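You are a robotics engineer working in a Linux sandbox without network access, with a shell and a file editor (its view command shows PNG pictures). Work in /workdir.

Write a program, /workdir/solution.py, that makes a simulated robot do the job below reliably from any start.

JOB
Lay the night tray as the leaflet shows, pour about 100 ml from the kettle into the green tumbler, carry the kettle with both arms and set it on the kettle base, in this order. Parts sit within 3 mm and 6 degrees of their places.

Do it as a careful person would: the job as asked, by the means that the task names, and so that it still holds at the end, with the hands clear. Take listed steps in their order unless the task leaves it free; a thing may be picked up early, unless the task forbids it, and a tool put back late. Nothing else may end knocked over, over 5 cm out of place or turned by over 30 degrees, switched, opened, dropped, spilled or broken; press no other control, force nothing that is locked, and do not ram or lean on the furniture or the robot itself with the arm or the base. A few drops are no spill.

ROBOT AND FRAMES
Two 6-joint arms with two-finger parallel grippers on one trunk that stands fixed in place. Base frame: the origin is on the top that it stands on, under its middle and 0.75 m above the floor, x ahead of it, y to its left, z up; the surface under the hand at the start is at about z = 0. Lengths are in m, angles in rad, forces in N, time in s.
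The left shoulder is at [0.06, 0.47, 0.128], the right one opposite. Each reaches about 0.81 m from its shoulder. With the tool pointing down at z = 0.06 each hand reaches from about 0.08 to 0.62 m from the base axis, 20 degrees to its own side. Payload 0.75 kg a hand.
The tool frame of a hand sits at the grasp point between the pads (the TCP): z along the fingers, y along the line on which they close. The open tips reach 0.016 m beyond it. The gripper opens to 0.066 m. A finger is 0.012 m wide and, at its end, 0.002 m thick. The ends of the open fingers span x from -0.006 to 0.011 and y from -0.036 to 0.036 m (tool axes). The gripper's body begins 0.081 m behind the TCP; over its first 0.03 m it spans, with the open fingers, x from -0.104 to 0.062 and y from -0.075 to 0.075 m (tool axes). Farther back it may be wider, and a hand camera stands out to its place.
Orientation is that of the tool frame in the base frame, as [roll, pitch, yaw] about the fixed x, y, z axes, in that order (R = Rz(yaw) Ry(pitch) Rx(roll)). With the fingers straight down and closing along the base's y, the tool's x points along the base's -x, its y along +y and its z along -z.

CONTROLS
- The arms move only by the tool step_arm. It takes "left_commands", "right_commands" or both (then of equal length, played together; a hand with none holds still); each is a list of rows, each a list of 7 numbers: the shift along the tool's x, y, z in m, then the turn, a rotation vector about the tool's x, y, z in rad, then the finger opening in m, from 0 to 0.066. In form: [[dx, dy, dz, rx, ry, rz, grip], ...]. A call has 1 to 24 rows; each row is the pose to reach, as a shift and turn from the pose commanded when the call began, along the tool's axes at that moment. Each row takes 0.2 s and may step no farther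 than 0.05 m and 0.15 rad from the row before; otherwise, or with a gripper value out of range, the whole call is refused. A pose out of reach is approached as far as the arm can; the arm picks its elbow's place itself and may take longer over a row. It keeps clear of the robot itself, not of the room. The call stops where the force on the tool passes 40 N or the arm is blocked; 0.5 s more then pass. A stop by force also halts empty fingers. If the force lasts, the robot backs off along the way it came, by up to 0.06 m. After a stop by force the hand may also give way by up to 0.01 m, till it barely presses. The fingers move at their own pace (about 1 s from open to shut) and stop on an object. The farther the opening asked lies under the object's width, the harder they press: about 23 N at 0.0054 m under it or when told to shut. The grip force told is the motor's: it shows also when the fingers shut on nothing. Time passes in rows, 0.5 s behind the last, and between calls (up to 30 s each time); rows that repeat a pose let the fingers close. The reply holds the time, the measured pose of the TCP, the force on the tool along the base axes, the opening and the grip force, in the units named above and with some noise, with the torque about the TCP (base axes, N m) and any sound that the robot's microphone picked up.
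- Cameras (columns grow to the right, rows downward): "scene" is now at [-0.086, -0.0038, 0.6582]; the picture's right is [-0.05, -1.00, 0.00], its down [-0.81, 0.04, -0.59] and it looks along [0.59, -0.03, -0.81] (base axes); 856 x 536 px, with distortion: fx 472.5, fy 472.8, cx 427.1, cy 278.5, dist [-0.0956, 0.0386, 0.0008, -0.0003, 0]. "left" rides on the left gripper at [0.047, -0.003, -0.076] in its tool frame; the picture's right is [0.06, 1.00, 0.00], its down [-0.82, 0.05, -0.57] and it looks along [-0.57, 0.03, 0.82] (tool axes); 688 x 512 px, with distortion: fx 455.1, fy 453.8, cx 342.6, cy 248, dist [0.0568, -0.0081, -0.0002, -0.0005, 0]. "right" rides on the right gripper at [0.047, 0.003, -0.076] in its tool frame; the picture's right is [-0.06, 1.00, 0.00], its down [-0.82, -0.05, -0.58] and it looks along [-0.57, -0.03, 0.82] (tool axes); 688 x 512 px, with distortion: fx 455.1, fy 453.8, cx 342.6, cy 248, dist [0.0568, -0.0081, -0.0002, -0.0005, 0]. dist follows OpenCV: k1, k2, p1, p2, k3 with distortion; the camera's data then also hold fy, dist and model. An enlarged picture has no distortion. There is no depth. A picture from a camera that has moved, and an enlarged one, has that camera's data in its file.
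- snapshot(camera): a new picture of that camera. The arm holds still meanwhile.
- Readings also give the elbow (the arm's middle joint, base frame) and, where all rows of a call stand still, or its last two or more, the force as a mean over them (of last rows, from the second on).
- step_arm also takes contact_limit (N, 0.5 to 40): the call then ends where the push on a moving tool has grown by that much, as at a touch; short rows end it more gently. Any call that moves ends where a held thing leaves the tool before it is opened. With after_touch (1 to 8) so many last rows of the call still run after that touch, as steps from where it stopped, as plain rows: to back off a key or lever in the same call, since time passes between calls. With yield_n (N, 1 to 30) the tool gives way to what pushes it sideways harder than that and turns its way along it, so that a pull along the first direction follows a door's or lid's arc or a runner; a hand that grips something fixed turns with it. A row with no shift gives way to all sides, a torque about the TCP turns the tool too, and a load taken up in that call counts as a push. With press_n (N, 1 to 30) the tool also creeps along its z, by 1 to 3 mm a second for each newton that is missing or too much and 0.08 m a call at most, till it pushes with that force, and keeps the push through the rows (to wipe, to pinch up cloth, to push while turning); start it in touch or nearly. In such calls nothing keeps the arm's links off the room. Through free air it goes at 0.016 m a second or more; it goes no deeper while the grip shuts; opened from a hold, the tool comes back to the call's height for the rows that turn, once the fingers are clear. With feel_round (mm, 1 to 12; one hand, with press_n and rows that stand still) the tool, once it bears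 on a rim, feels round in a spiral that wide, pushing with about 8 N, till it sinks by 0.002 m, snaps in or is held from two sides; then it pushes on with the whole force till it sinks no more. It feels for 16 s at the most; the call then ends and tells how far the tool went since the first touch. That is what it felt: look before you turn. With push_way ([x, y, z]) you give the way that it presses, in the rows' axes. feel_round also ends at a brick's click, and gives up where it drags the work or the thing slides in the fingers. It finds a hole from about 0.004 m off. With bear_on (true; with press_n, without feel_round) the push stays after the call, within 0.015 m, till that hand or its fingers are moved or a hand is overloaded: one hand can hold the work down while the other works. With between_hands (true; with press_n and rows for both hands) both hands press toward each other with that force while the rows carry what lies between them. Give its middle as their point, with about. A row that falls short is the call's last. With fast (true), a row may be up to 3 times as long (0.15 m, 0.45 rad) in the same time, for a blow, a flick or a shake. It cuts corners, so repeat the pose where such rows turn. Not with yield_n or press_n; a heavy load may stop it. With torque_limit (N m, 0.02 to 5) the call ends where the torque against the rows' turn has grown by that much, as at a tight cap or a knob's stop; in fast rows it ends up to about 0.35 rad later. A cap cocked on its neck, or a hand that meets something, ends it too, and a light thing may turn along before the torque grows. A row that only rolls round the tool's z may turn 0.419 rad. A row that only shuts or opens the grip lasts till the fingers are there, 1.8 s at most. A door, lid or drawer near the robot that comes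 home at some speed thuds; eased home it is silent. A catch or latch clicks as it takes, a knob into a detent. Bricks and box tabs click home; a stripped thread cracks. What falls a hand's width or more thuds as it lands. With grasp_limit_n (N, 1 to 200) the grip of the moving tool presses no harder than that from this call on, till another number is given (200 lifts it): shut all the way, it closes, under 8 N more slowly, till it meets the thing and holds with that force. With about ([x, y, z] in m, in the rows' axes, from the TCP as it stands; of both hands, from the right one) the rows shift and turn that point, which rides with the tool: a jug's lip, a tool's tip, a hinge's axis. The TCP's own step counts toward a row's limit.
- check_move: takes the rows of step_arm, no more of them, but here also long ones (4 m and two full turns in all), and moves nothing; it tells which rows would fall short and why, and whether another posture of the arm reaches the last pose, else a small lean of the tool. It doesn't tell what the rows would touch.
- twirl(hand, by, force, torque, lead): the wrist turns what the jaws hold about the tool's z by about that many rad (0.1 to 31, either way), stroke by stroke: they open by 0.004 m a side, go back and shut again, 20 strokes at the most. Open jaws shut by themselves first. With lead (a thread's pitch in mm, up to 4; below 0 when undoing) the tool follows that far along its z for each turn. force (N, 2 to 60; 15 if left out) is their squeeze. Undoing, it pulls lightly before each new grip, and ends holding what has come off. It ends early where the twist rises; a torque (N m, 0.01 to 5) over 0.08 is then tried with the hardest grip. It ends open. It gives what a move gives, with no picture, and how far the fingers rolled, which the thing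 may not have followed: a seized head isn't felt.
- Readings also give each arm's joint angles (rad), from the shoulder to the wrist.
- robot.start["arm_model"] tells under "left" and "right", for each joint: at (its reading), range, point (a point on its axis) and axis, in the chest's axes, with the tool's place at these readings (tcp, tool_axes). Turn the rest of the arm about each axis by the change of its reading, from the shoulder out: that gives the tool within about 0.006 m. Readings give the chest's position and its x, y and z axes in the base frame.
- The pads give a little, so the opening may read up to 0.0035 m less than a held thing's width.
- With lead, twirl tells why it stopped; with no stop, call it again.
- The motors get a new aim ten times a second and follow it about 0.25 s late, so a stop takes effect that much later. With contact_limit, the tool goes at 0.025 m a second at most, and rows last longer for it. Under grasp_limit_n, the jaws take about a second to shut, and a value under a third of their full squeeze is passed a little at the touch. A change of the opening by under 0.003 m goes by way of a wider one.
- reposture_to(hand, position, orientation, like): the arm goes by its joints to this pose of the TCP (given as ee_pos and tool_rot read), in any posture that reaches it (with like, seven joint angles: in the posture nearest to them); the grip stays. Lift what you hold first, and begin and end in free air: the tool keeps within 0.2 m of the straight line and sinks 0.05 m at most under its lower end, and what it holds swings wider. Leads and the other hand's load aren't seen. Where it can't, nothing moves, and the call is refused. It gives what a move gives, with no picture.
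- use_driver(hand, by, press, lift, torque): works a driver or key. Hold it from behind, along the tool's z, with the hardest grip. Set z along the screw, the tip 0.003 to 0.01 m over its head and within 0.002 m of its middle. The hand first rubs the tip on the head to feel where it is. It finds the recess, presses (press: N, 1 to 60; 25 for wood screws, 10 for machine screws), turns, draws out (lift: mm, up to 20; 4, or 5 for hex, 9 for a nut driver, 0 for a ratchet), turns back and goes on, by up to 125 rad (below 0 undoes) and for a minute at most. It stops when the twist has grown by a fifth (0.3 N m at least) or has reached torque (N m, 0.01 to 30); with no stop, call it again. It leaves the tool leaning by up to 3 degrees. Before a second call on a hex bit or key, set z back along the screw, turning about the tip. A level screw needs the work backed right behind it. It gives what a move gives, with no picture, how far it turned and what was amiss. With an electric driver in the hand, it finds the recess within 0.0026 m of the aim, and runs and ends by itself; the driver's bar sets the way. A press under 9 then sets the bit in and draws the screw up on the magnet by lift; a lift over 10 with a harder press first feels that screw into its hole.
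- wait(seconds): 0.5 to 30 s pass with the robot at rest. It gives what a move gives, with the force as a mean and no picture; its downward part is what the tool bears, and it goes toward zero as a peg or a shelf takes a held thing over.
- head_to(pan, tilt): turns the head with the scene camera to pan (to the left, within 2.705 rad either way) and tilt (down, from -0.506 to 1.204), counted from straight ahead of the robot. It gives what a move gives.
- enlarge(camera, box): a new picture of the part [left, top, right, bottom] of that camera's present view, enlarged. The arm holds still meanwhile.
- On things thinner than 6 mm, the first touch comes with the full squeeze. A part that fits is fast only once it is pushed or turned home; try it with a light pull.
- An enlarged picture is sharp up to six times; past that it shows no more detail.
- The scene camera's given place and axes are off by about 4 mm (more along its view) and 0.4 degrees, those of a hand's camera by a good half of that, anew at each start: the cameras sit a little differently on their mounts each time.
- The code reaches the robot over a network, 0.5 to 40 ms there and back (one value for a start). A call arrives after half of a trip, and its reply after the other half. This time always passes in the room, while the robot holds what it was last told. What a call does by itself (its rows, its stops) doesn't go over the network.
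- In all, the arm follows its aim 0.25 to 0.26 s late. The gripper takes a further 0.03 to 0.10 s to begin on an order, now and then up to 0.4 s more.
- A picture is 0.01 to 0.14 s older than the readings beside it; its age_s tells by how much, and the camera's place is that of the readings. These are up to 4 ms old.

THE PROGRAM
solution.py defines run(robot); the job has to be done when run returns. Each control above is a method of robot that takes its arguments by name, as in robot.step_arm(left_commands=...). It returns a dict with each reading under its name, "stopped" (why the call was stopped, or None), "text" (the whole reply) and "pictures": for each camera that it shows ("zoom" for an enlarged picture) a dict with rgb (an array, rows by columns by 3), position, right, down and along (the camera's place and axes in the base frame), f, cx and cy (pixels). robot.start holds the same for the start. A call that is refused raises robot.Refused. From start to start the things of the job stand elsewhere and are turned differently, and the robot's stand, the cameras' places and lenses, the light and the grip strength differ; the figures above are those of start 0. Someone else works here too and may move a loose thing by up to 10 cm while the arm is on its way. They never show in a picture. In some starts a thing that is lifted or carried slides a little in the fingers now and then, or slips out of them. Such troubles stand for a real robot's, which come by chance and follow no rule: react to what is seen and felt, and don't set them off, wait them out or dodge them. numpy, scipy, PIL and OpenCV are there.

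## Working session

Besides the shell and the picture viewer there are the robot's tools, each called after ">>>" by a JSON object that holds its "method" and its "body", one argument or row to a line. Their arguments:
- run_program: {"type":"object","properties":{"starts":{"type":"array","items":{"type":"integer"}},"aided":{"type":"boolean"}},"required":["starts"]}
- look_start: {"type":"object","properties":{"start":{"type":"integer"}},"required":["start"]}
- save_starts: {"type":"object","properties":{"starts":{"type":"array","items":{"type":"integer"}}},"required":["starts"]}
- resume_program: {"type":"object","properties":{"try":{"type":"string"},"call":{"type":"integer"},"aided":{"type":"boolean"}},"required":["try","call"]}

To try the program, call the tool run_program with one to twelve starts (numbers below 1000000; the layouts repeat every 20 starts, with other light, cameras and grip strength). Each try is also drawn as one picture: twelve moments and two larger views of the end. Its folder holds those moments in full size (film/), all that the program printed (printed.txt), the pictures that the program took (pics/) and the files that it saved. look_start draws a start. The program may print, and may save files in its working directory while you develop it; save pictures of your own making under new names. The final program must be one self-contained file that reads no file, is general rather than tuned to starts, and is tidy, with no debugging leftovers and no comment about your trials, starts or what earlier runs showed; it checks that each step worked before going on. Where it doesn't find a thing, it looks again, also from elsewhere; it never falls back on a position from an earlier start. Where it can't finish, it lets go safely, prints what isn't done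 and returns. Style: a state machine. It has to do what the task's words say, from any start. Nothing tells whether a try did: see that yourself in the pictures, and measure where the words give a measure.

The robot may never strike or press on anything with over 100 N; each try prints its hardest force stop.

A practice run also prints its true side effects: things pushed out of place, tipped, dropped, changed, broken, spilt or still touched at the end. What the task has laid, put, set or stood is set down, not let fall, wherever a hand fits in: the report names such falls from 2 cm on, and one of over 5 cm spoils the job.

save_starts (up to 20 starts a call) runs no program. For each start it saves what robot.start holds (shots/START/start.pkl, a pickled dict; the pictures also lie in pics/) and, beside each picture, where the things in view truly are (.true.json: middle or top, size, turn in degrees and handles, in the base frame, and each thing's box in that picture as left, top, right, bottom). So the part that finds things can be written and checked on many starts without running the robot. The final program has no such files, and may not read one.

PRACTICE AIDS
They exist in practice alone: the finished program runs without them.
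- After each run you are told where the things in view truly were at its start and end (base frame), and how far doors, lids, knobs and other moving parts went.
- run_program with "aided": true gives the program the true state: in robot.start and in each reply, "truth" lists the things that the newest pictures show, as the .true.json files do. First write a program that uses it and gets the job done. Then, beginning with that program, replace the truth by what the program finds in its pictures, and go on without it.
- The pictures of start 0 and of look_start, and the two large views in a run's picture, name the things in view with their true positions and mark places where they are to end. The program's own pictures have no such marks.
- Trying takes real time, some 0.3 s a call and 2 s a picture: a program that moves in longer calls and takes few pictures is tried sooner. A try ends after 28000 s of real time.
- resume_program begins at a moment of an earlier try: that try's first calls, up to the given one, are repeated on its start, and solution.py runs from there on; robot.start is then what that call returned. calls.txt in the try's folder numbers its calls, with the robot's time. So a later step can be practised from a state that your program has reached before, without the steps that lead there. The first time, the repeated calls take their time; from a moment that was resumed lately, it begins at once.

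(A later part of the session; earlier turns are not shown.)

```bash
cd /workdir; cat src/a_geometry.py src/b_robot.py
```

```text
"""Lay the night tray, pour 100 ml into its tumbler and set the kettle back with both arms.

Poses are 4 x 4 matrices in the base frame, and most geometry takes whole arrays of them.
"""
import collections
import contextlib
import copy
import enum
import functools
import itertools
import math

import cv2
import numpy as np
from scipy.ndimage import median_filter
from scipy.sparse.csgraph import dijkstra
from scipy.spatial.transform import Rotation

MM = 1e-3
DEG = math.pi / 180
X, Y, Z = np.eye(3)


class Trouble(Exception):
    """A step did not work out."""


# ---------------------------------------------------------------------------------- geometry

def mm(*values):
    return np.array(values, float) * MM


def norm(v):
    return np.linalg.norm(v, axis=-1)


def unit(v):
    return v / (norm(v)[..., None] + 1e-12)


def dot(a, b):
    return (a * b).sum(-1)


def wrap(angle):
    return (angle + math.pi) % (2 * math.pi) - math.pi


def heading(v):
    return np.arctan2(v[..., 1], v[..., 0])


def shift(p):
    p = np.asarray(p, float)
    pose = np.tile(np.eye(4), p.shape[:-1] + (1, 1))
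    pose[..., :3, 3] = p
    return pose


def spin(axis, angle=1.0):
    """The pose that turns by the rotation vector axis * angle."""
    v = np.asarray(axis, float) * np.asarray(angle, float)[..., None]
    pose = shift(np.zeros(v.shape))
    pose[..., :3, :3] = Rotation.from_rotvec(v.reshape(-1, 3)).as_matrix().reshape(v.shape + (3,))
    return pose


def frame(origin, z, y):
    """The pose with this z axis and a y axis as near to y as can be."""
    z = unit(np.asarray(z, float))
    x = unit(np.cross(y, z))
    pose = shift(origin + 0 * x)
    pose[..., :3, :3] = np.stack([x, np.cross(z, x), z + 0 * x], -1)
    return pose


def origin(pose):
    return pose[..., :3, 3]


def turning(pose):
    """The pose without its shift."""
    return shift(-origin(pose)) @ pose


def inverse(pose):
    return np.swapaxes(turning(pose), -1, -2) @ shift(-origin(pose))


def about(point, motion):
    return shift(point) @ motion @ shift(-np.asarray(point))


def turned(pose, vectors):
    return vectors @ np.swapaxes(pose[..., :3, :3], -1, -2)


def placed(pose, points):
    points = np.asarray(points, float)
    return turned(pose, points) + (origin(pose) if points.ndim == 1 else origin(pose)[..., None, :])


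def twist(x):
    """The pose of a shift x[:3] and a rotation vector x[3:]."""
    return shift(x[..., :3]) @ spin(x[..., 3:])


def untwist(pose):
    turn = Rotation.from_matrix(pose[..., :3, :3].reshape(-1, 3, 3)).as_rotvec()
    return np.concatenate([origin(pose), turn.reshape(origin(pose).shape)], -1)


def between(a, b, count):
    """Poses on the straight way from a (left out) to b."""
    share = np.arange(1, count + 1) / count
    way = untwist(inverse(a) @ b)
    return a @ twist(share[:, None] * way)


def lean(pose):
    return np.arccos(np.clip(pose[..., 2, 2], -1, 1))


def levelled(pose):
    """The pose turned the short way until its z points up."""
    return shift(origin(pose)) @ spin(unit(np.cross(pose[..., :3, 2], Z)), lean(pose)) @ turning(pose)


def standing(pose):
    """The pose set upright on the desk."""
    return shift(-pose[2, 3] * Z) @ levelled(pose)


def circle(count):
    angle = (np.arange(count) + 0.5) * 2 * math.pi / count
    return np.stack([np.cos(angle), np.sin(angle), 0 * angle], -1)


def lattice(low, high, spacing):
    """Points on the faces of a box."""
    axes = [np.linspace(a, b, 1 + max(1, math.ceil((b - a) / spacing))) for a, b in zip(low, high)]
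    points = np.array(list(itertools.product(*axes)))
    return points[((points == low) | (points == high)).any(1)]


class Solid:
    """A box, or the upright cylinder that fills it."""

    def __init__(self, low, high, is_round=False, pose=np.eye(4)):
        self.low, self.high, self.is_round, self.pose = np.array(low), np.array(high), is_round, pose

    def at(self, pose):
        return Solid(self.low, self.high, self.is_round, pose @ self.pose)

    def distance(self, points):
        half = (self.high - self.low) / 2
        local = np.abs(placed(inverse(self.pose), points) - self.low - half)
        if self.is_round:
            beyond = [np.hypot(local[..., 0], local[..., 1]) - half[0], local[..., 2] - half[2]]
        else:
            beyond = [local[..., k] - half[k] for k in range(3)]
        outside = np.sqrt(sum(np.maximum(b, 0) ** 2 for b in beyond))
        return outside + np.minimum(np.maximum.reduce(beyond), 0)

    def points(self, spacing=1.0):
        if not self.is_round:
            return placed(self.pose, lattice(self.low, self.high, spacing))
        half = (self.high - self.low) / 2
        heights = np.linspace(-half[2], half[2], 1 + math.ceil(2 * half[2] / spacing))
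        rings = circle(20) * half[0] + heights[:, None, None] * Z
        return placed(self.pose, rings.reshape(-1, 3) + self.low + half)


def block(length, width, bottom, top, x=0, y=0):
    """A box from measures in mm."""
    return Solid(mm(x - length / 2, y - width / 2, bottom), mm(x + length / 2, y + width / 2, top))


def drum(radius, bottom, top):
    """A cylinder from measures in mm."""
    return Solid(mm(-radius, -radius, bottom), mm(radius, radius, top), True)


def clearance(points, solids, radius=0.0, most=0.1):
    """The least distance from each set of balls to the solids, as far as it is under the most."""
    sets = points.reshape((-1,) + points.shape[-2:])
    middles = sets.mean(1)
    spans = norm(sets - middles[:, None]).max(1)
    least = np.full(len(sets), most + radius)
    for solid in solids:
        near = solid.distance(middles) - spans < least
        least[near] = np.minimum(least[near], solid.distance(sets[near]).min(1))
    return least.reshape(points.shape[:-2]) - radius


# ---------------------------------------------------------------------------------- the arms

UPPER_ARM, FOREARM, HAND = mm(59.55, 0, 300), 0.3, 0.1997
REACH = 0.594
JOINT_LOW = np.array([-2.0, -1.1, 0.25, -2.85, 0.22, -3.0])
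JOINT_HIGH = np.array([2.0, 1.18, 2.75, 2.85, 2.14, 3.0])
OPEN = 0.066

# A joint rests off its aim by its give times its load, and trails it by its drag.
GIVE = mm(6.3, 2.3, 1.6, 14, 10, 70)
DRAG = mm(0.8, 4.5, 1.2, 1.2, 1.5, 1.0)
DRAG_BY_LOAD = mm(0.5, 1.2, 0.8, 1, 1, 0)

# Cuts through a finger in mm: z, least x, greatest x, inner y and outer y beyond the half opening.
FINGER = np.array([(16, -4, 9, 0, 2), (5, -8, 11, 1, 7), (-6, -12, 13, 2, 13), (-19, -18, 16, 3, 20),
                   (-34, -25, 19, 5, 26), (-52, -33, 28, 7, 28), (-77, -33, 28, 7, 28)]) * MM
HAND_SOLIDS = [block(68, 150, -103, -77, x=-4), block(20, 20, -98, -78, x=53),
               block(82, 56, -142, -98, x=-79)]
HAND_HULL = [block(60, 122, -77, 16)] + HAND_SOLIDS
SHUT_HAND = [block(26, 30, -12, 16), block(44, 56, -34, -12, x=-3), block(62, 60, -77, -34, x=-2)] + HAND_SOLIDS
HAND_POINTS = np.vstack([solid.points(0.03) for solid in HAND_SOLIDS])
MAST = drum(22, 0, 700)
TRUNK = [MAST, drum(45, 0, 30)] + [
    solid.at(shift([0.06, y, 0])) for y in (-0.47, 0.47) for solid in (drum(115, 0, 20), drum(65, 0, 160))]


def fingers(opening):
    """Corner points of both fingers in the tool frame, as [finger, cut, corner]."""
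    z, x0, x1, inner, outer = FINGER.T
    one = np.stack([np.stack([x, y + opening / 2, z], -1) for x in (x0, x1) for y in (inner, outer)], 1)
    return np.stack([one, one * [1, -1, 1]])


def finger_points(opening):
    """Points on the outside of both fingers."""
    cuts = fingers(opening)
    cuts = np.concatenate([cuts, (cuts[:, 1:] + cuts[:, :-1]) / 2], 1)
    return np.concatenate([cuts, cuts[:, :, 1::2].mean(2, keepdims=True)], 2).reshape(-1, 3)


def camera_pose(picture):
    """The camera's frame: x to the right, y downward and z along its view."""
    return frame(np.array(picture["position"]), picture["along"], picture["down"])


def ideal_links(q):
    """The frames of the six joints and of the tool, seen from the shoulder."""
    waist = spin(Z, q[..., 0])
    upper = waist @ spin(Y, q[..., 1])
    fore = upper @ shift(UPPER_ARM) @ spin(Y, q[..., 2] - math.pi / 2)
    rolled = fore @ shift(FOREARM * X) @ spin(X, q[..., 3])
    bent = rolled @ spin(Y, q[..., 4])
    hand = bent @ spin(X, q[..., 5])
    tool = hand @ shift(HAND * X) @ spin(Y, math.pi / 2)
    return np.stack([waist, upper, fore, rolled, bent, hand, tool], -3)


def ideal_joints(tool):
    """The joint angles that bring the tool there (wrist bent downward), and the arm's stretch."""
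    wrist = origin(tool) - HAND * tool[..., :3, 2]
    upper, stretch = norm(UPPER_ARM), norm(wrist)
    crook = math.atan2(UPPER_ARM[0], UPPER_ARM[2])
    at_shoulder = np.arccos(np.clip((upper ** 2 + stretch ** 2 - FOREARM ** 2) / (2 * upper * stretch), -1, 1))
    at_elbow = np.arccos(np.clip((upper ** 2 + FOREARM ** 2 - stretch ** 2) / (2 * upper * FOREARM), -1, 1))
    q0 = heading(wrist)
    q1 = np.arccos(wrist[..., 2] / stretch) - at_shoulder - crook
    q2 = math.pi - at_elbow + crook
    m = spin(Y, math.pi / 2 - q1 - q2) @ spin(Z, -q0) @ tool @ spin(Y, -math.pi / 2)
    return np.stack([q0, q1, q2, np.arctan2(m[..., 1, 0], -m[..., 2, 0]), np.arccos(np.clip(m[..., 0, 0], -1, 1)),
                     np.arctan2(m[..., 0, 1], m[..., 0, 2])], -1), stretch


class Arm:
    """One arm: what its motors read, where it truly is, and what it was last told."""

    def __init__(self, side):
        self.side = side
        self.sign = 1 if side == "right" else -1
        self.shoulder = shift([0.06, -0.47 * self.sign, 0.128])
        self.errors = np.zeros(18)  # of the joints' zeros, of the arm's mount and of its camera's mount
        self.q = self.reading = self.mount = self.told = self.aim = None
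        self.way = np.ones(6)
        self.trim = np.zeros(6)
        self.load = np.zeros(3)
        self.grip = self.width = OPEN
        self.is_calibrated = False
        self.has_stopped = False  # if so, what it was last told is only roughly known

    def read(self, reply):
        angles = np.array(reply[self.side + "_joint angles"])
        self.q = angles[[0, 1, 3, 4, 5, 6]] * [self.sign, 1, 1, self.sign, 1, self.sign]
        self.refine(shift(reply[self.side + "_ee_pos"]) @ spin(
            Rotation.from_euler("xyz", reply[self.side + "_tool_rot"]).as_rotvec()))
        self.width = reply[self.side + "_grip_width"]

    def refine(self, reading):
        """The tool's pose is read more finely than the joints."""
        self.reading = reading
        exact = ideal_joints(inverse(self.shoulder) @ reading)[0]
        if np.abs(exact - self.q).max() < 0.03:
            self.q = exact

    def ideal_tool(self, q):
        return self.shoulder @ ideal_links(q)[..., 6, :, :]

    def links(self, q, errors=None):
        errors = self.errors if errors is None else errors
        return self.shoulder @ twist(errors[6:12]) @ ideal_links(q + errors[:6])

    def tool(self, q=None):
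        return self.links(self.q if q is None else q)[..., 6, :, :]

    def camera(self, q, errors=None):
        errors = self.errors if errors is None else errors
        return self.links(q, errors)[..., 6, :, :] @ self.mount @ twist(errors[12:])

    def solids(self):
        """The arm as it stands, from the fingers to the upper arm."""
        links = self.links(self.q)
        shoulder, elbow, wrist, tip = origin(links)[[0, 2, 3, 6]]
        limbs = [drum(38, 0, norm(b - a) / MM).at(frame(a, b - a, links[0, :3, 1]))
                 for a, b in ((wrist, (wrist + tip) / 2), (elbow, wrist), (shoulder, elbow))]
        return [solid.at(links[6]) for solid in HAND_HULL] + limbs

    def hulls(self):
        """Sets of points whose convex hulls cover the arm."""
        tips = placed(self.tool(), fingers(self.width).reshape(-1, 3)).reshape(2, -1, 3)
        return [*tips] + [solid.points() for solid in self.solids()[1:]]

    def solve(self, tool):
        """Joint readings for true tool poses, and how far (rad) they keep from the arm's limits."""
        q, stretch = ideal_joints(inverse(self.shoulder @ twist(self.errors[6:12])) @ tool)
        q = q - self.errors[:6]
        room = np.minimum(q - JOINT_LOW, JOINT_HIGH - q).min(-1)
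        elbow_out = -np.sin(q[..., 1] + 0.2) * np.sin(q[..., 0]) * self.sign * 0.3
        return q, np.minimum.reduce([room, (REACH - stretch) * 10, (0.09 - elbow_out) * 10])

    def gaps(self, q, tips, solids, keep_out=()):
        """How far the arm, and points that ride with its tool, keep from the solids and the desk.

        Only those points may enter what the arm has to keep out of. The robot itself keeps the hand from
        its mast, and goes by the readings for that."""
        links = self.links(q)
        shoulder, elbow, wrist, tip = (origin(links[..., k, :, :])[..., None, :] for k in (0, 2, 3, 6))
        limbs = [a + (b - a) * np.linspace(start, end, count)[:, None] for a, b, start, end, count in
                 ((wrist, tip, 0, 0.36, 3), (elbow, wrist, 0, 0.88, 8), (shoulder, elbow, 0.55, 0.85, 3))]
        tool, avoided = links[..., 6, :, :], [*solids, *keep_out]
        return np.minimum.reduce([
            np.minimum(clearance(points, others, radius), points[..., 2].min(-1) - radius) for points, others, radius in
            ((placed(tool, tips), solids, 0.0), (placed(tool, HAND_POINTS), avoided, 0.005),
             (np.concatenate(limbs, -2), avoided, 0.045), (placed(self.ideal_tool(q), HAND_POINTS), [MAST], 0.007))])

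    def torques(self, q, load):
        """What the arm's weight and a load on its tool put on each joint."""
        links = np.moveaxis(self.links(q), -3, 0)
        at = origin(links)
        axes = np.array([links[k, ..., :3, axis] for k, axis in enumerate((2, 1, 1, 0, 1, 0))])
        torque = dot(np.cross(at[6] - at[:6], load), axes)
        for start, end, share, weight, joints in ((1, 2, 0.74, 7.8, 2), (2, 3, 0.49, 10.9, 3), (3, 6, 0.52, 11, 5)):
            middle = at[start] + share * (at[end] - at[start])
            torque[:joints] += dot(np.cross(middle - at[:joints], -weight * Z), axes[:joints])
        return np.moveaxis(torque, 0, -1)

    def command(self, q):
        """The pose to ask for so that the soft joints go on to q."""
        moved = np.abs(q - self.aim) > 0.0015
        self.way = np.where(moved, np.sign(q - self.aim), self.way)
        self.aim = np.where(moved, q, self.aim)
        torque = self.torques(q, self.load)
        return self.ideal_tool(q + self.trim - GIVE * torque + self.way * (DRAG + DRAG_BY_LOAD * np.abs(torque)))

    def line(self, tool, step, start=None):
        """Joint readings along the straight way to a tool pose, in steps of about this length."""
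        start = self.tool(self.aim) if start is None else start
        way = untwist(inverse(start) @ tool)
        count = max(1, math.ceil(max(norm(way[:3]), 0.2 * norm(way[3:])) / step))
        q, room = self.solve(between(start, tool, count))
        if room.min() < -0.1:
            raise Trouble(f"the {self.side} arm cannot reach along that line")
        return list(q)


class Rig:
    """Moves the arms along lists of joint readings."""

    def __init__(self, robot):
        self.robot = robot
        self.left, self.right = self.arms = Arm("left"), Arm("right")
        self.take(robot.start)
        for arm in self.arms:
            arm.told, arm.aim = arm.reading, arm.q
            arm.mount = inverse(arm.reading) @ camera_pose(robot.start["pictures"][arm.side])

    def take(self, reply):
        self.reply = reply
        for arm in self.arms:
            arm.read(reply)

    def other(self, arm):
        return self.left if arm is self.right else self.right

    def wait(self, seconds):
        self.take(self.robot.wait(seconds=seconds))

    def reposture(self, arm, q):
        """Goes by the joints; afterwards the commanded pose is known exactly."""
        pose = arm.ideal_tool(q)
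        like = np.insert(q * [arm.sign, 1, 1, arm.sign, 1, arm.sign], 2, 0.0)
        self.take(self.robot.reposture_to(
            hand=arm.side, position=origin(pose).tolist(), like=like.tolist(),
            orientation=Rotation.from_matrix(pose[:3, :3]).as_euler("xyz").tolist()))
        arm.told, arm.aim, arm.has_stopped = pose, q, False

    def play(self, paths, **options):
        """Runs {arm: list of joint readings}, one a row; the lists are equally long."""
        arms = list(paths)
        poses = [[arm.told for arm in arms]]
        for step in zip(*paths.values()):
            targets = [arm.command(q) for arm, q in zip(arms, step)]
            ways = untwist(inverse(np.array(poses[-1])) @ np.array(targets))
            count = 1 + int(max(norm(ways[:, :3]).max() / 0.048, norm(ways[:, 3:]).max() / 0.14))
            poses += zip(*(between(a, b, count) for a, b in zip(poses[-1], targets)))
        poses = np.array(poses[1:])
        for part in np.array_split(poses, math.ceil(len(poses) / 24)):
            rows = {}
            for k, arm in enumerate(arms):
                steps = untwist(inverse(arm.told) @ part[:, k])
                rows[arm.side + "_commands"] = np.c_[steps, np.full(len(steps), arm.grip)].tolist()
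                arm.told = part[-1, k]
            self.take(self.robot.step_arm(**rows, **options))
            if self.reply["stopped"] or "out of reach" in self.reply["text"]:
                for arm in arms:
                    arm.told, arm.aim, arm.has_stopped = arm.reading, arm.q, True
                raise Trouble(self.reply["stopped"] or "an arm fell short of its pose")

    def slide(self, arm, tool, step=0.012, **options):
        """Moves the tool straight to a pose."""
        self.play({arm: arm.line(tool, step)}, **options)

    def settle(self, arm, tool, back, tolerance=0.0013):
        """Moves the tool to a pose, and comes anew from a step back until it no longer ends off to one side."""
        for attempt in range(4):
            if attempt:
                self.slide(arm, shift(back) @ tool, 0.006)
            self.slide(arm, tool, 0.003 if norm(origin(arm.tool()) - origin(tool)) < 0.02 else 0.006)
            miss = origin(arm.tool()) - origin(tool)
            short = unit(back) * dot(miss, unit(back))
            arm.trim += 0.6 * (arm.solve(shift(short) @ tool)[0] - arm.q).clip(-0.03, 0.03)
            if norm(miss - short) < tolerance:
                break

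    def swing(self, goals):
        """Moves {arm: joint readings} evenly by the joints, starting and ending gently."""
        span = max(np.abs((q - arm.aim) * [1.6, 1.6, 1.2, 0.8, 0.9, 0.7]).max() for arm, q in goals.items())
        share = np.linspace(0, 1, 3 + int(span / 0.075))[1:]
        share -= 0.12 * np.sin(2 * math.pi * share)
        for arm in goals:
            arm.trim *= 0
        self.play({arm: [arm.aim + s * (q - arm.aim) for s in share] for arm, q in goals.items()})

    def set_grip(self, arms, opening, **options):
        """Moves only the fingers, and waits till they are there."""
        for arm in arms:
            arm.grip = opening
        rows = {arm.side + "_commands": [[0, 0, 0, 0, 0, 0, opening]] * 3 for arm in arms}
        self.take(self.robot.step_arm(**rows, **options))
        for _ in range(4):
            before = [arm.width for arm in arms]
            self.wait(0.5)
            if max(abs(arm.width - width) for arm, width in zip(arms, before)) < 0.0006:
                break
```

```bash
cd /workdir; cat src/e_things.py src/f_eyes.py
```

```text
# ---------------------------------------------------------------------------------- the things

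RACK = shift(mm(85, 40, 8))


def yaws(last, step, first=0):
    return spin(Z, np.arange(first, last, step) * DEG)


def combined(first, second):
    return (np.array(first)[:, None] @ np.array(second)[None]).reshape(-1, 4, 4)


def grasp(height, pitch, yaw, aside=0):
    """A tool pose in a part's frame: from above, closing along y, and pitched about that line."""
    return spin(Z, yaw * DEG) @ frame(mm(aside, 0, height), -Z, Y) @ spin(Y, pitch * DEG)


class Thing:
    """Something to be found; its stances are the ways it may be turned.

    Its coats are (lowest height in mm, tint, spread), from the bottom up. A tint is log(red / green),
    log(blue / green) and log(green), counted from the desk's."""

    looseness = ([0.006, 0.006, 0.001], [0.002, 0.002, 0.06])  # how far a fit may move and turn it

    def __init__(self, name, shape, solids, coats, stances, is_flat=False):
        self.name, self.shape, self.body, self.stances, self.is_flat = name, shape, solids, stances, is_flat
        self.coat_heights, self.tints, self.spreads = map(np.array, zip(*coats))
        self.points = np.vstack([solid.points(0.02) for solid in solids])
        self.pose = None

    def solids(self):
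        return [] if self.pose is None else [solid.at(self.pose) for solid in self.body]

    def middle(self):
        return placed(self.pose, self.shape.middle)

    def likeness(self, tints, coat):
        return np.exp(-0.5 * norm((tints - self.tints[coat]) / self.spreads[coat]) ** 2)

    def resting(self, spot, stances):
        """Poses on the desk with the middle over a spot."""
        return shift((spot - placed(stances, self.shape.middle)) * [1, 1, 0]) @ stances


class Part(Thing):
    """A thing that belongs on the tray.

    place: its pose on the tray; turns: the turns that leave it the same; grasps: (cost, tool pose);
    tip: the rotation vector that lowers one corner into its recess."""

    def __init__(self, name, shape, solid, coats, stances, place, turns, grasps, tip):
        super().__init__(name, shape, [solid], coats, stances)
        self.place, self.turns, self.tip = shift(mm(*place)), turns, np.array(tip) * DEG
        self.grasp_costs, self.grasps = map(np.array, zip(*grasps))
        self.is_round, self.can_stand = solid.is_round, solid.high[1] > 0.005
        self.looseness = ([0.004, 0.004, 0.0005], 0.05) if self.can_stand else ([0.004, 0.004, 1e-5], 0.02)

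    def resting(self, spot, stances):
        """Poses with the middle over a spot and the lowest point at the spot's height."""
        poses = super().resting(spot, stances)
        poses[:, 2, 3] += spot[2] - placed(poses, self.shape.points)[..., 2].min(1)
        return poses

    def either_way(self, pose):
        """The pose, and for a part that lies on its side also the one with its ends changed over."""
        is_lying = abs(pose[2, 2]) < 0.6
        return about(placed(pose, self.shape.middle), yaws(360, 180 if is_lying else 360)) @ pose

    def width(self, grasp):
        """What the fingers close on."""
        return norm(2 * self.body[0].high[:2] * grasp[..., :2, 1])

    def opening(self, grasp):
        return np.minimum(self.width(grasp) + 0.017, OPEN)

    def distrust(self, grasp):
        """Makes a grasp that has led to trouble dearer than its like."""
        self.grasp_costs = self.grasp_costs + is_near(self.grasps, grasp, 0.01, 8 * DEG)

    def only(self, chosen, pose):
        """This part at a pose, with only the chosen grasps."""
        part = copy.copy(self)
        part.pose, part.grasps, part.grasp_costs = pose, self.grasps[chosen], self.grasp_costs[chosen]
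        return part

    def ways_in(self, seat):
        """For each corner, poses that lead into a recess: tipped above it, that corner dipped in, then against
        the walls, upright, and pressed home."""
        ways = []
        for tip in self.tip * [(1, 1, 0), (-1, -1, 0), (1, -1, 0), (-1, 1, 0)]:
            toward = unit(np.cross(tip, Z)) if self.is_round else np.sign(np.cross(tip, Z))
            tipped, upright = about(toward * self.body[0].high, spin(tip)), np.eye(4)
            steps = (-2.5, 18, tipped), (-2.5, 6.3, tipped), (2, 6.3, tipped), (1.6, 4, upright), (0.6, -2.5, upright)
            ways.append([seat @ shift((aside * toward + rise * Z) * MM) @ pose for aside, rise, pose in steps])
        return np.array(ways)

    @staticmethod
    def wiggle(seat):
        """Poses that work a part home which has caught in its recess."""
        steps = [(0.002 * way, angle) for way in circle(4) for angle in (2.5, 2.5, -2.5, -2.5)] + [(0 * X, 0)]
        return np.array([seat @ shift(aside - 0.001 * Z) @ spin(Z, angle * DEG) for aside, angle in steps])


def is_near(pose, other, distance=0.0027, angle=5.5 * DEG):
    way = untwist(inverse(other) @ pose)
    return (norm(way[..., :3]) < distance) & (norm(way[..., 3:]) < angle)


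def pitched(height, pitches, cost=0.0, yaw=0):
    """Grasps at one height, pitched either way."""
    return [(cost, grasp(height, pitch, yaw)) for pitch in sorted({*pitches, *-np.array(pitches)})]


def make_things():
    """The leaflet, the board, the tray, the kettle, and the parts in the leaflet's order."""
    level = [np.eye(4)]
    leaning = level + [spin(way, angle * DEG) for angle, count in ((11, 6), (22, 10)) for way in circle(count)]
    fallen, inverted = [spin(Y, math.pi / 2)], [spin(Y, math.pi)]
    round_stances = np.concatenate([leaning, combined(yaws(360, 15), fallen), inverted])
    tin_stances = np.concatenate([combined(leaning + inverted, yaws(90, 10)), combined(yaws(360, 10), fallen)])
    rocked = level + [spin(axis, sign * angle * DEG) for axis, angle in ((X, 18), (Y, 11)) for sign in (-1, 1)]
    holder_stances = np.concatenate([combined(yaws(180, 9), rocked + inverted),
                                     combined(yaws(360, 10), [spin(X, math.pi / 2)] + fallen)])
    steep, flat = range(0, 61, 10), range(45, 151, 15)
    card_grasps = [pair for yaw in (0, 180) for pair in pitched(46, steep[:4], 0.8, yaw) + pitched(46, range(40, 71, 10), 0, yaw)]
    card_grasps += [(1.5, grasp(46, side * pitch, yaw, 24 * side))
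                    for yaw in (0, 180) for side in (-1, 1) for pitch in range(20, 71, 10)]
    leaves = [block(420, 60, 0, 301, y=30).at(shift(mm(0, -98, 0)) @ spin(X, -28.4 * DEG)), block(420, 76, 0, 240, y=58)]
    kettle_solids = [drum(84, 0, 85), drum(76, 85, 130), drum(68, 130, 170), drum(58, 170, 201),
                     block(30, 30, 150, 185, x=-63), block(75, 40, 165, 205, x=85), block(30, 36, 30, 180, x=118)]
    honey = (0.3, -0.7, -0.25), (0.11, 0.3, 0.45)
    return [
        Thing("leaflet", LEAFLET_SHAPE, leaves, [(0, (-0.11, 0.22, 0.85), (0.06, 0.08, 0.3))], yaws(-50, 4, -130)),
        Thing("board", BOARD_SHAPE, [block(270, 150, 0, 8), block(84, 18, 0, 22, 85, 40)],
              [(0, (-0.38, 0.41, 0.4), (0.08, 0.08, 0.4))], yaws(0, 4, -180), True),
        Thing("tray", TRAY_SHAPE, [block(250, 120, 0, 15)], [(0, (0.07, -0.2, 0.67), (0.06, 0.09, 0.3))],
              yaws(360, 4), True),
        Thing("kettle", KETTLE_SHAPE, kettle_solids, [(0, (-0.03, 0.0, -1.2), (0.12, 0.25, 0.6))], yaws(360, 10)),
        Part("card holder", HOLDER_SHAPE, block(60, 24, 0, 30), [(0, (0.33, -0.1, -0.35), (0.11, 0.18, 0.6))],
             holder_stances, (50, -35, 5), yaws(360, 180),
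             pitched(30, steep[:5]) + pitched(20, flat, 0.3) + pitched(17, flat, 1.0, 90), (-9, 4, 0)),
        Part("card", CARD_SHAPE, block(70, 2, 0, 60), [(0, (-0.15, 0.27, 0.45), (0.05, 0.07, 0.35))],
             yaws(-30, 5, -150), (50, -35, 18.6), yaws(360, 360),
             card_grasps, (0, 0, 0)),
        Part("tin", TIN_SHAPE, block(45, 45, 0, 62),
             [(0, (0.02, -0.75, 0.2), (0.07, 0.22, 0.5)), (52, (-0.12, 0.24, 0.85), (0.06, 0.12, 0.45))],
             tin_stances, (8, 24, 5), yaws(360, 90),
             pitched(46, steep) + pitched(34, flat, 0.2) + pitched(17, flat[1:6], 1.0), (-5, 5, 0)),
        Part("honey jar", JAR_SHAPE, drum(20, 0, 45), [(0, *honey), (36, (0.04, -0.45, 0.6), (0.07, 0.16, 0.5))],
             round_stances, (85, 26, 5), yaws(360, 15),
             pitched(34, steep) + pitched(25, flat, 0.3) + pitched(14, flat[2:5], 1.0), (0, 8, 0)),
        Part("tumbler", TUMBLER_SHAPE, drum(28.5, 0, 110), [(0, (-0.4, -0.12, -0.05), (0.13, 0.17, 0.5))],
             round_stances, (-75, 0, 5), yaws(360, 15),
             pitched(88, steep[:5]) + pitched(62, flat, 0.3) + pitched(28, flat[3:], 0.6), (0, 7, 0))]

# ---------------------------------------------------------------------------------- looking

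GOOD_FIT, SURE_FIT, SURE_WORTH = 0.4, 0.65, 0.31
DESK = np.array([(x, y, 0.0) for x in np.arange(0.0, 0.63, 0.008) for y in np.arange(-0.5, 0.38, 0.008)])


class Eyes:
    """Takes pictures, and finds things in them."""

    def __init__(self, rig, things):
        self.rig, self.things = rig, things
        self.scene_error = np.eye(4)

    def look(self, arm=None, box=None):
        """A view from the head or from an arm's hand, or an enlarged part of it."""
        robot, camera = self.rig.robot, arm.side if arm else "scene"
        reply = robot.enlarge(camera=camera, box=box) if box else robot.snapshot(camera=camera)
        view = View(reply["pictures"]["zoom" if box else camera], arm)
        if arm:
            arm.refine(view.pose @ inverse(arm.mount))
            view.pose = arm.camera(arm.q)
        else:
            view.pose = view.pose @ self.scene_error
        for other in self.rig.arms:
            for points in other.hulls()[:2 if other is arm else None]:
                view.hide(points, 0.002 if other is arm else 0.004)
        return view

    def overview(self, arm=None):
        """A view that knows the desk's tint."""
        view = self.look(arm)
        pixels = view.project(DESK[(np.abs(DESK[:, :2] - [0.32, 0]) < [0.22, 0.4]).all(1)])
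        view.desk_tint = np.median(view.tints(pixels[None, view.in_sight(pixels)])[0], 0)
        return view

    def zoom(self, view, middle, radius):
        size = np.array(view.hidden.shape[::-1])
        half = size * np.clip(radius / view.grain(middle) / size[1], 1 / 12, 1 / 2)
        centre = np.clip(view.project(middle), half, size - half)
        enlarged = self.look(view.arm, np.rint(np.r_[centre - half, centre + half]).astype(int).tolist())
        enlarged.desk_tint = view.desk_tint
        return enlarged

    def others(self, thing):
        return [solid for other in self.things if other is not thing for solid in other.solids()]

    def clear_view(self, views, thing, pose):
        """Hides what stands before a thing at this pose; gives the height up to which it is sunk in something."""
        middle, others = placed(pose, thing.shape.middle), self.others(thing)
        for view in views:
            view.hidden, eye = view.robot.copy(), origin(view.pose)
            for solid in others:
                corners = solid.points()
                if corners[:, 2].max() > 0.025 and (thing.is_flat or norm(corners.mean(0) - eye) < norm(middle - eye)):
                    view.hide(corners)
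        foot = origin(pose) + 0.006 * Z
        return max([-1.0] + [solid.points()[:, 2].max() + 0.001 for solid in others if solid.distance(foot) < 0])

    def match(self, thing, guess, views, spread, reaches=(0.004, 0.003, 0.002, 0.001), axes=np.eye(4), retries=0):
        """The fit of a thing near a guess; retries get it past edges that only nearly fit."""
        fit = functools.partial(Match, thing.shape, guess, views, spread, reaches, self.clear_view(views, thing, guess), axes)
        found, random = fit(), np.random.default_rng(0)
        for _ in range(retries):
            found = max(found, fit(found.jolted(random)), key=Match.merit)
        return found

    def match_near(self, thing, view, spot, reach, tries=8):
        """The best fit of a thing that rests within reach of a spot."""
        poses = thing.resting(spot * [1, 1, 0] + 0.004 * Z, thing.stances)
        guesses = search(view, thing.shape, poses, reach, self.clear_view([view], thing, poses[0]))
        return self.best_of(thing, view, guesses[:tries])

    def best_of(self, thing, view, guesses, retries=0):
        """The best fit from any of the guesses, judged by edges and colours."""
        fits = []
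        for guess in guesses:
            if isinstance(thing, Part):
                found = self.match(thing, guess, [view], ([0.005, 0.005, 0.002], 0.12), retries=retries)
                found.pose = self.come_to_rest(thing, found.pose, view)
            else:
                found = self.match(thing, guess, [view], thing.looseness, (0.012, 0.006, 0.003, 0.0015))
            found.worth = found.quality * (0.3 + self.colour_fit(thing, view, found.pose))
            fits.append(found)
        return max(fits, key=lambda found: found.worth)

    def measure(self, thing, view, spot):
        """Like match_near, and tries whether a part rather leans a little, or lies the other way round."""
        found = self.match_near(thing, view, spot, 0.025)
        if isinstance(thing, Part) and found.quality > 0.7 * GOOD_FIT:
            nudges = about(thing.shape.middle, spin([0 * X, X, -X, Y, -Y], 9 * DEG))
            found = self.best_of(thing, view, combined(thing.either_way(found.pose), nudges), 6)
        return found

    @staticmethod
    def colour_fit(thing, view, pose):
        """How well the colours at a pose suit a thing (0 to 1)."""
        outside = thing.points + 0.005 * unit(placed(inverse(pose), origin(view.pose)) - thing.points)
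        points = thing.points[clearance(outside[:, None], thing.body) > 0.001]
        pixels = view.project(placed(pose, 0.88 * points + 0.12 * thing.shape.middle))
        coats = np.searchsorted(thing.coat_heights[1:] * MM, points[:, 2])
        seen = view.in_sight(pixels)
        return thing.likeness(view.tints(pixels[None])[0], coats) @ seen / (seen.sum() + 1)

    def come_to_rest(self, part, pose, view):
        """One view leaves the distance open: slides a part along the line of sight until something bears it."""
        ray = placed(pose, part.shape.middle) - origin(view.pose)
        rises = np.arange(20) * MM - placed(pose, part.shape.points)[:, 2].min()
        poses = shift(np.outer(rises / ray[2], ray)) @ pose
        floors = [thing.solids()[0] for thing in self.things if thing.is_flat and thing.pose is not None]
        first = (clearance(placed(poses, part.shape.points), floors) > -0.002).argmax()
        return poses[first + 2 * (first > 0)]

    def confirm(self, thing, view):
        """The fit of a thing that still is where it was last seen, else None."""
        if thing.pose is None:
            return None
        found = self.match(thing, thing.pose, [view], thing.looseness, (0.004, 0.002, 0.001))
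        return found if found.quality > GOOD_FIT and is_near(found.pose, thing.pose, 0.005, 7 * DEG) else None

    def match_seated(self, part, seat, view):
        """The fit of a part that sits in its recess; a card may have slid along its slot."""
        if part.can_stand:
            return self.match(part, seat, [view], (0.0005, 0.012), (0.002, 0.001))
        guesses = [seat @ shift(mm(x, 0, 0)) @ spin(X, angle * DEG) for x in range(-15, 16, 3) for angle in (-4, -2, 0, 2, 4)]
        spread = [0.002, 0.0007, 0.0003], [0.015, 0.005, 0.005]
        return max((self.match(part, guess, [view], spread, (0.002, 0.001), seat) for guess in guesses),
                   key=lambda found: found.quality)

    def likely_spots(self, thing, view, coat, count=6):
        """The free spots on the desk over which one of a thing's colours shows most."""
        height, width = view.robot.shape
        alike = thing.likeness(view.tints(np.dstack(np.meshgrid(range(width), range(height)))), coat) * (view.robot == 0)
        eye, spots = origin(view.pose), DESK + thing.shape.middle[2] * Z
        alike = cv2.GaussianBlur(alike, (0, 0), 0.3 * thing.shape.size * view.focal[0] / eye[2])
        pixels = view.project(spots)
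        u, v = np.rint(pixels).astype(int).clip(0, [width - 1, height - 1]).T
        view.hidden = view.robot
        sight_lines = spots[:, None] + unit(eye - spots)[:, None] * np.arange(0, 0.25, 0.04)[:, None]
        scores = alike[v, u] * view.in_sight(pixels) * (clearance(sight_lines, self.others(thing) + TRUNK[2:]) > 0)
        scores[clearance(DESK[:, None] + 0.012 * Z, self.others(thing)) < 0.002] *= 0.3
        found = []
        while len(found) < count and scores.max() > 0.02:
            found.append(DESK[scores.argmax()])
            scores[norm(DESK - found[-1]) < thing.shape.size] = 0
        return found

    def candidates(self, thing, view):
        """Places where the view seems to show a thing, the likeliest first."""
        spots = [spot for coat in range(len(thing.tints)) for spot in self.likely_spots(thing, view, coat)]
        fits = [self.match_near(thing, view, spot, 0.7 * thing.shape.size, 4) for spot in spots]
        middles = []
        for found in sorted(fits, key=lambda found: -found.worth):
            middle = placed(found.pose, thing.shape.middle)
            if all(norm(middle - other) > 0.02 for other in middles):
                middles.append(middle)
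        return middles[:3]

    def find(self, thing, view):
        """Measures a thing in enlarged pictures: first where it was, then wherever the view seems to show it."""
        radius, best = thing.shape.size + 0.025, None
        if thing.pose is not None:
            best = self.confirm(thing, self.zoom(view, thing.middle(), radius))
        if not best:
            last, thing.pose, fits = [] if thing.pose is None else [thing.middle()], None, []
            for middle in last + self.candidates(thing, view):
                fits.append(self.measure(thing, self.zoom(view, middle, radius), middle))
                if fits[-1].worth > SURE_WORTH:
                    break
            best = max((found for found in fits if found.quality > GOOD_FIT), key=lambda found: found.worth, default=None)
        if best:
            thing.pose = best.pose
        return best

    def level_head(self, tray, view):
        """Corrects the head's camera so that the tray lies flat on the desk."""
        view = self.zoom(view, tray.middle(), tray.shape.size + 0.025)
        seen = self.match(tray, tray.pose, [view], (0.01, 0.02), (0.005, 0.003, 0.0015, 0.001)).pose
        tray.pose = standing(seen)
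        self.scene_error = self.scene_error @ inverse(view.pose) @ tray.pose @ inverse(seen) @ view.pose

    def match_from_afar(self, tray, view):
        """The fit of the tray in the picture of a hand that may be centimetres from where it is read."""
        guesses = about(tray.middle(), yaws(7, 3, -6)) @ tray.pose
        guesses = [tray.pose] + search(view, tray.shape, guesses, 0.05, self.clear_view([view], tray, tray.pose))[:3]
        fits = [self.match(tray, guess, [view], (0.02, 0.06), (0.016, 0.01, 0.006, 0.003, 0.002, 0.001)) for guess in guesses]
        return max(fits, key=lambda found: found.quality)

    def match_resting(self, part, guess, view, play, retries=12):
        """The fit of a part in a hand's picture. A card is seen edge on: only its height tells how far off it is."""
        spread = ([play, play, 0.5 * play], 0.06) if part.can_stand else ([play, play, 1e-5], [0.05, 1e-4, 0.04])
        return self.match(part, guess, [view], spread, axes=spin(Z, heading(guess[:3, 0])), retries=retries)

    def match_before_hand(self, part, view, head):
        """The fit of a part that the hand is about to take; the head could not well tell how far off it is."""
        poses = part.either_way(part.pose) if len(part.tints) == 1 else [part.pose]
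        sight = unit(part.middle() - origin(head.pose)) * [1, 1, part.can_stand]
        guesses = [*combined(shift(np.outer(mm(0, 7, -7), sight)), poses),
                   *search(view, part.shape, poses, 0.012, self.clear_view([view], part, part.pose))]
        return max((self.match_resting(part, guess, view, 0.004) for guess in guesses), key=lambda found:
                   found.quality - 5 * norm(placed(found.pose, part.shape.middle) - part.middle()))

    def match_held(self, part, arm, views):
        """The fit of a part between the fingers, where it may have slid down or swung."""
        tool = axes = arm.tool()
        spread, swings = ([0.004, 0.001, 0.004], [0.015, 0.08, 0.015]), (0, -8, 8, -17, 17, -28, 28, -42, 42)
        if not part.can_stand:  # the fingers hide a card from the head, and the hand sees only how far it has sunk
            views, axes, spread, swings = views[:1], part.pose, ([1e-5, 0.0005, 0.003], [0.005, 1e-4, 0.005]), (0,)
        found = self.match(part, part.pose, views, spread, axes=axes, retries=8)
        if found.quality < SURE_FIT + 0.05:
            guesses = [shift(mm(0, 0, -drop)) @ about(origin(tool), spin(tool[:3, 1], angle * DEG)) @ part.pose
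                       for angle in swings for drop in (0, 5, 10, 15, 21, -5)]
            guesses.sort(key=lambda guess: -self.match(part, guess, views, spread, (0.004,), axes).quality)
            other = max((self.match(part, guess, views, spread, axes=axes, retries=4) for guess in guesses[:6]),
                        key=lambda other: other.quality)
            if other.quality > found.quality + 0.06 and other.seen > 0.7 * found.seen:
                found = other
        return found
```

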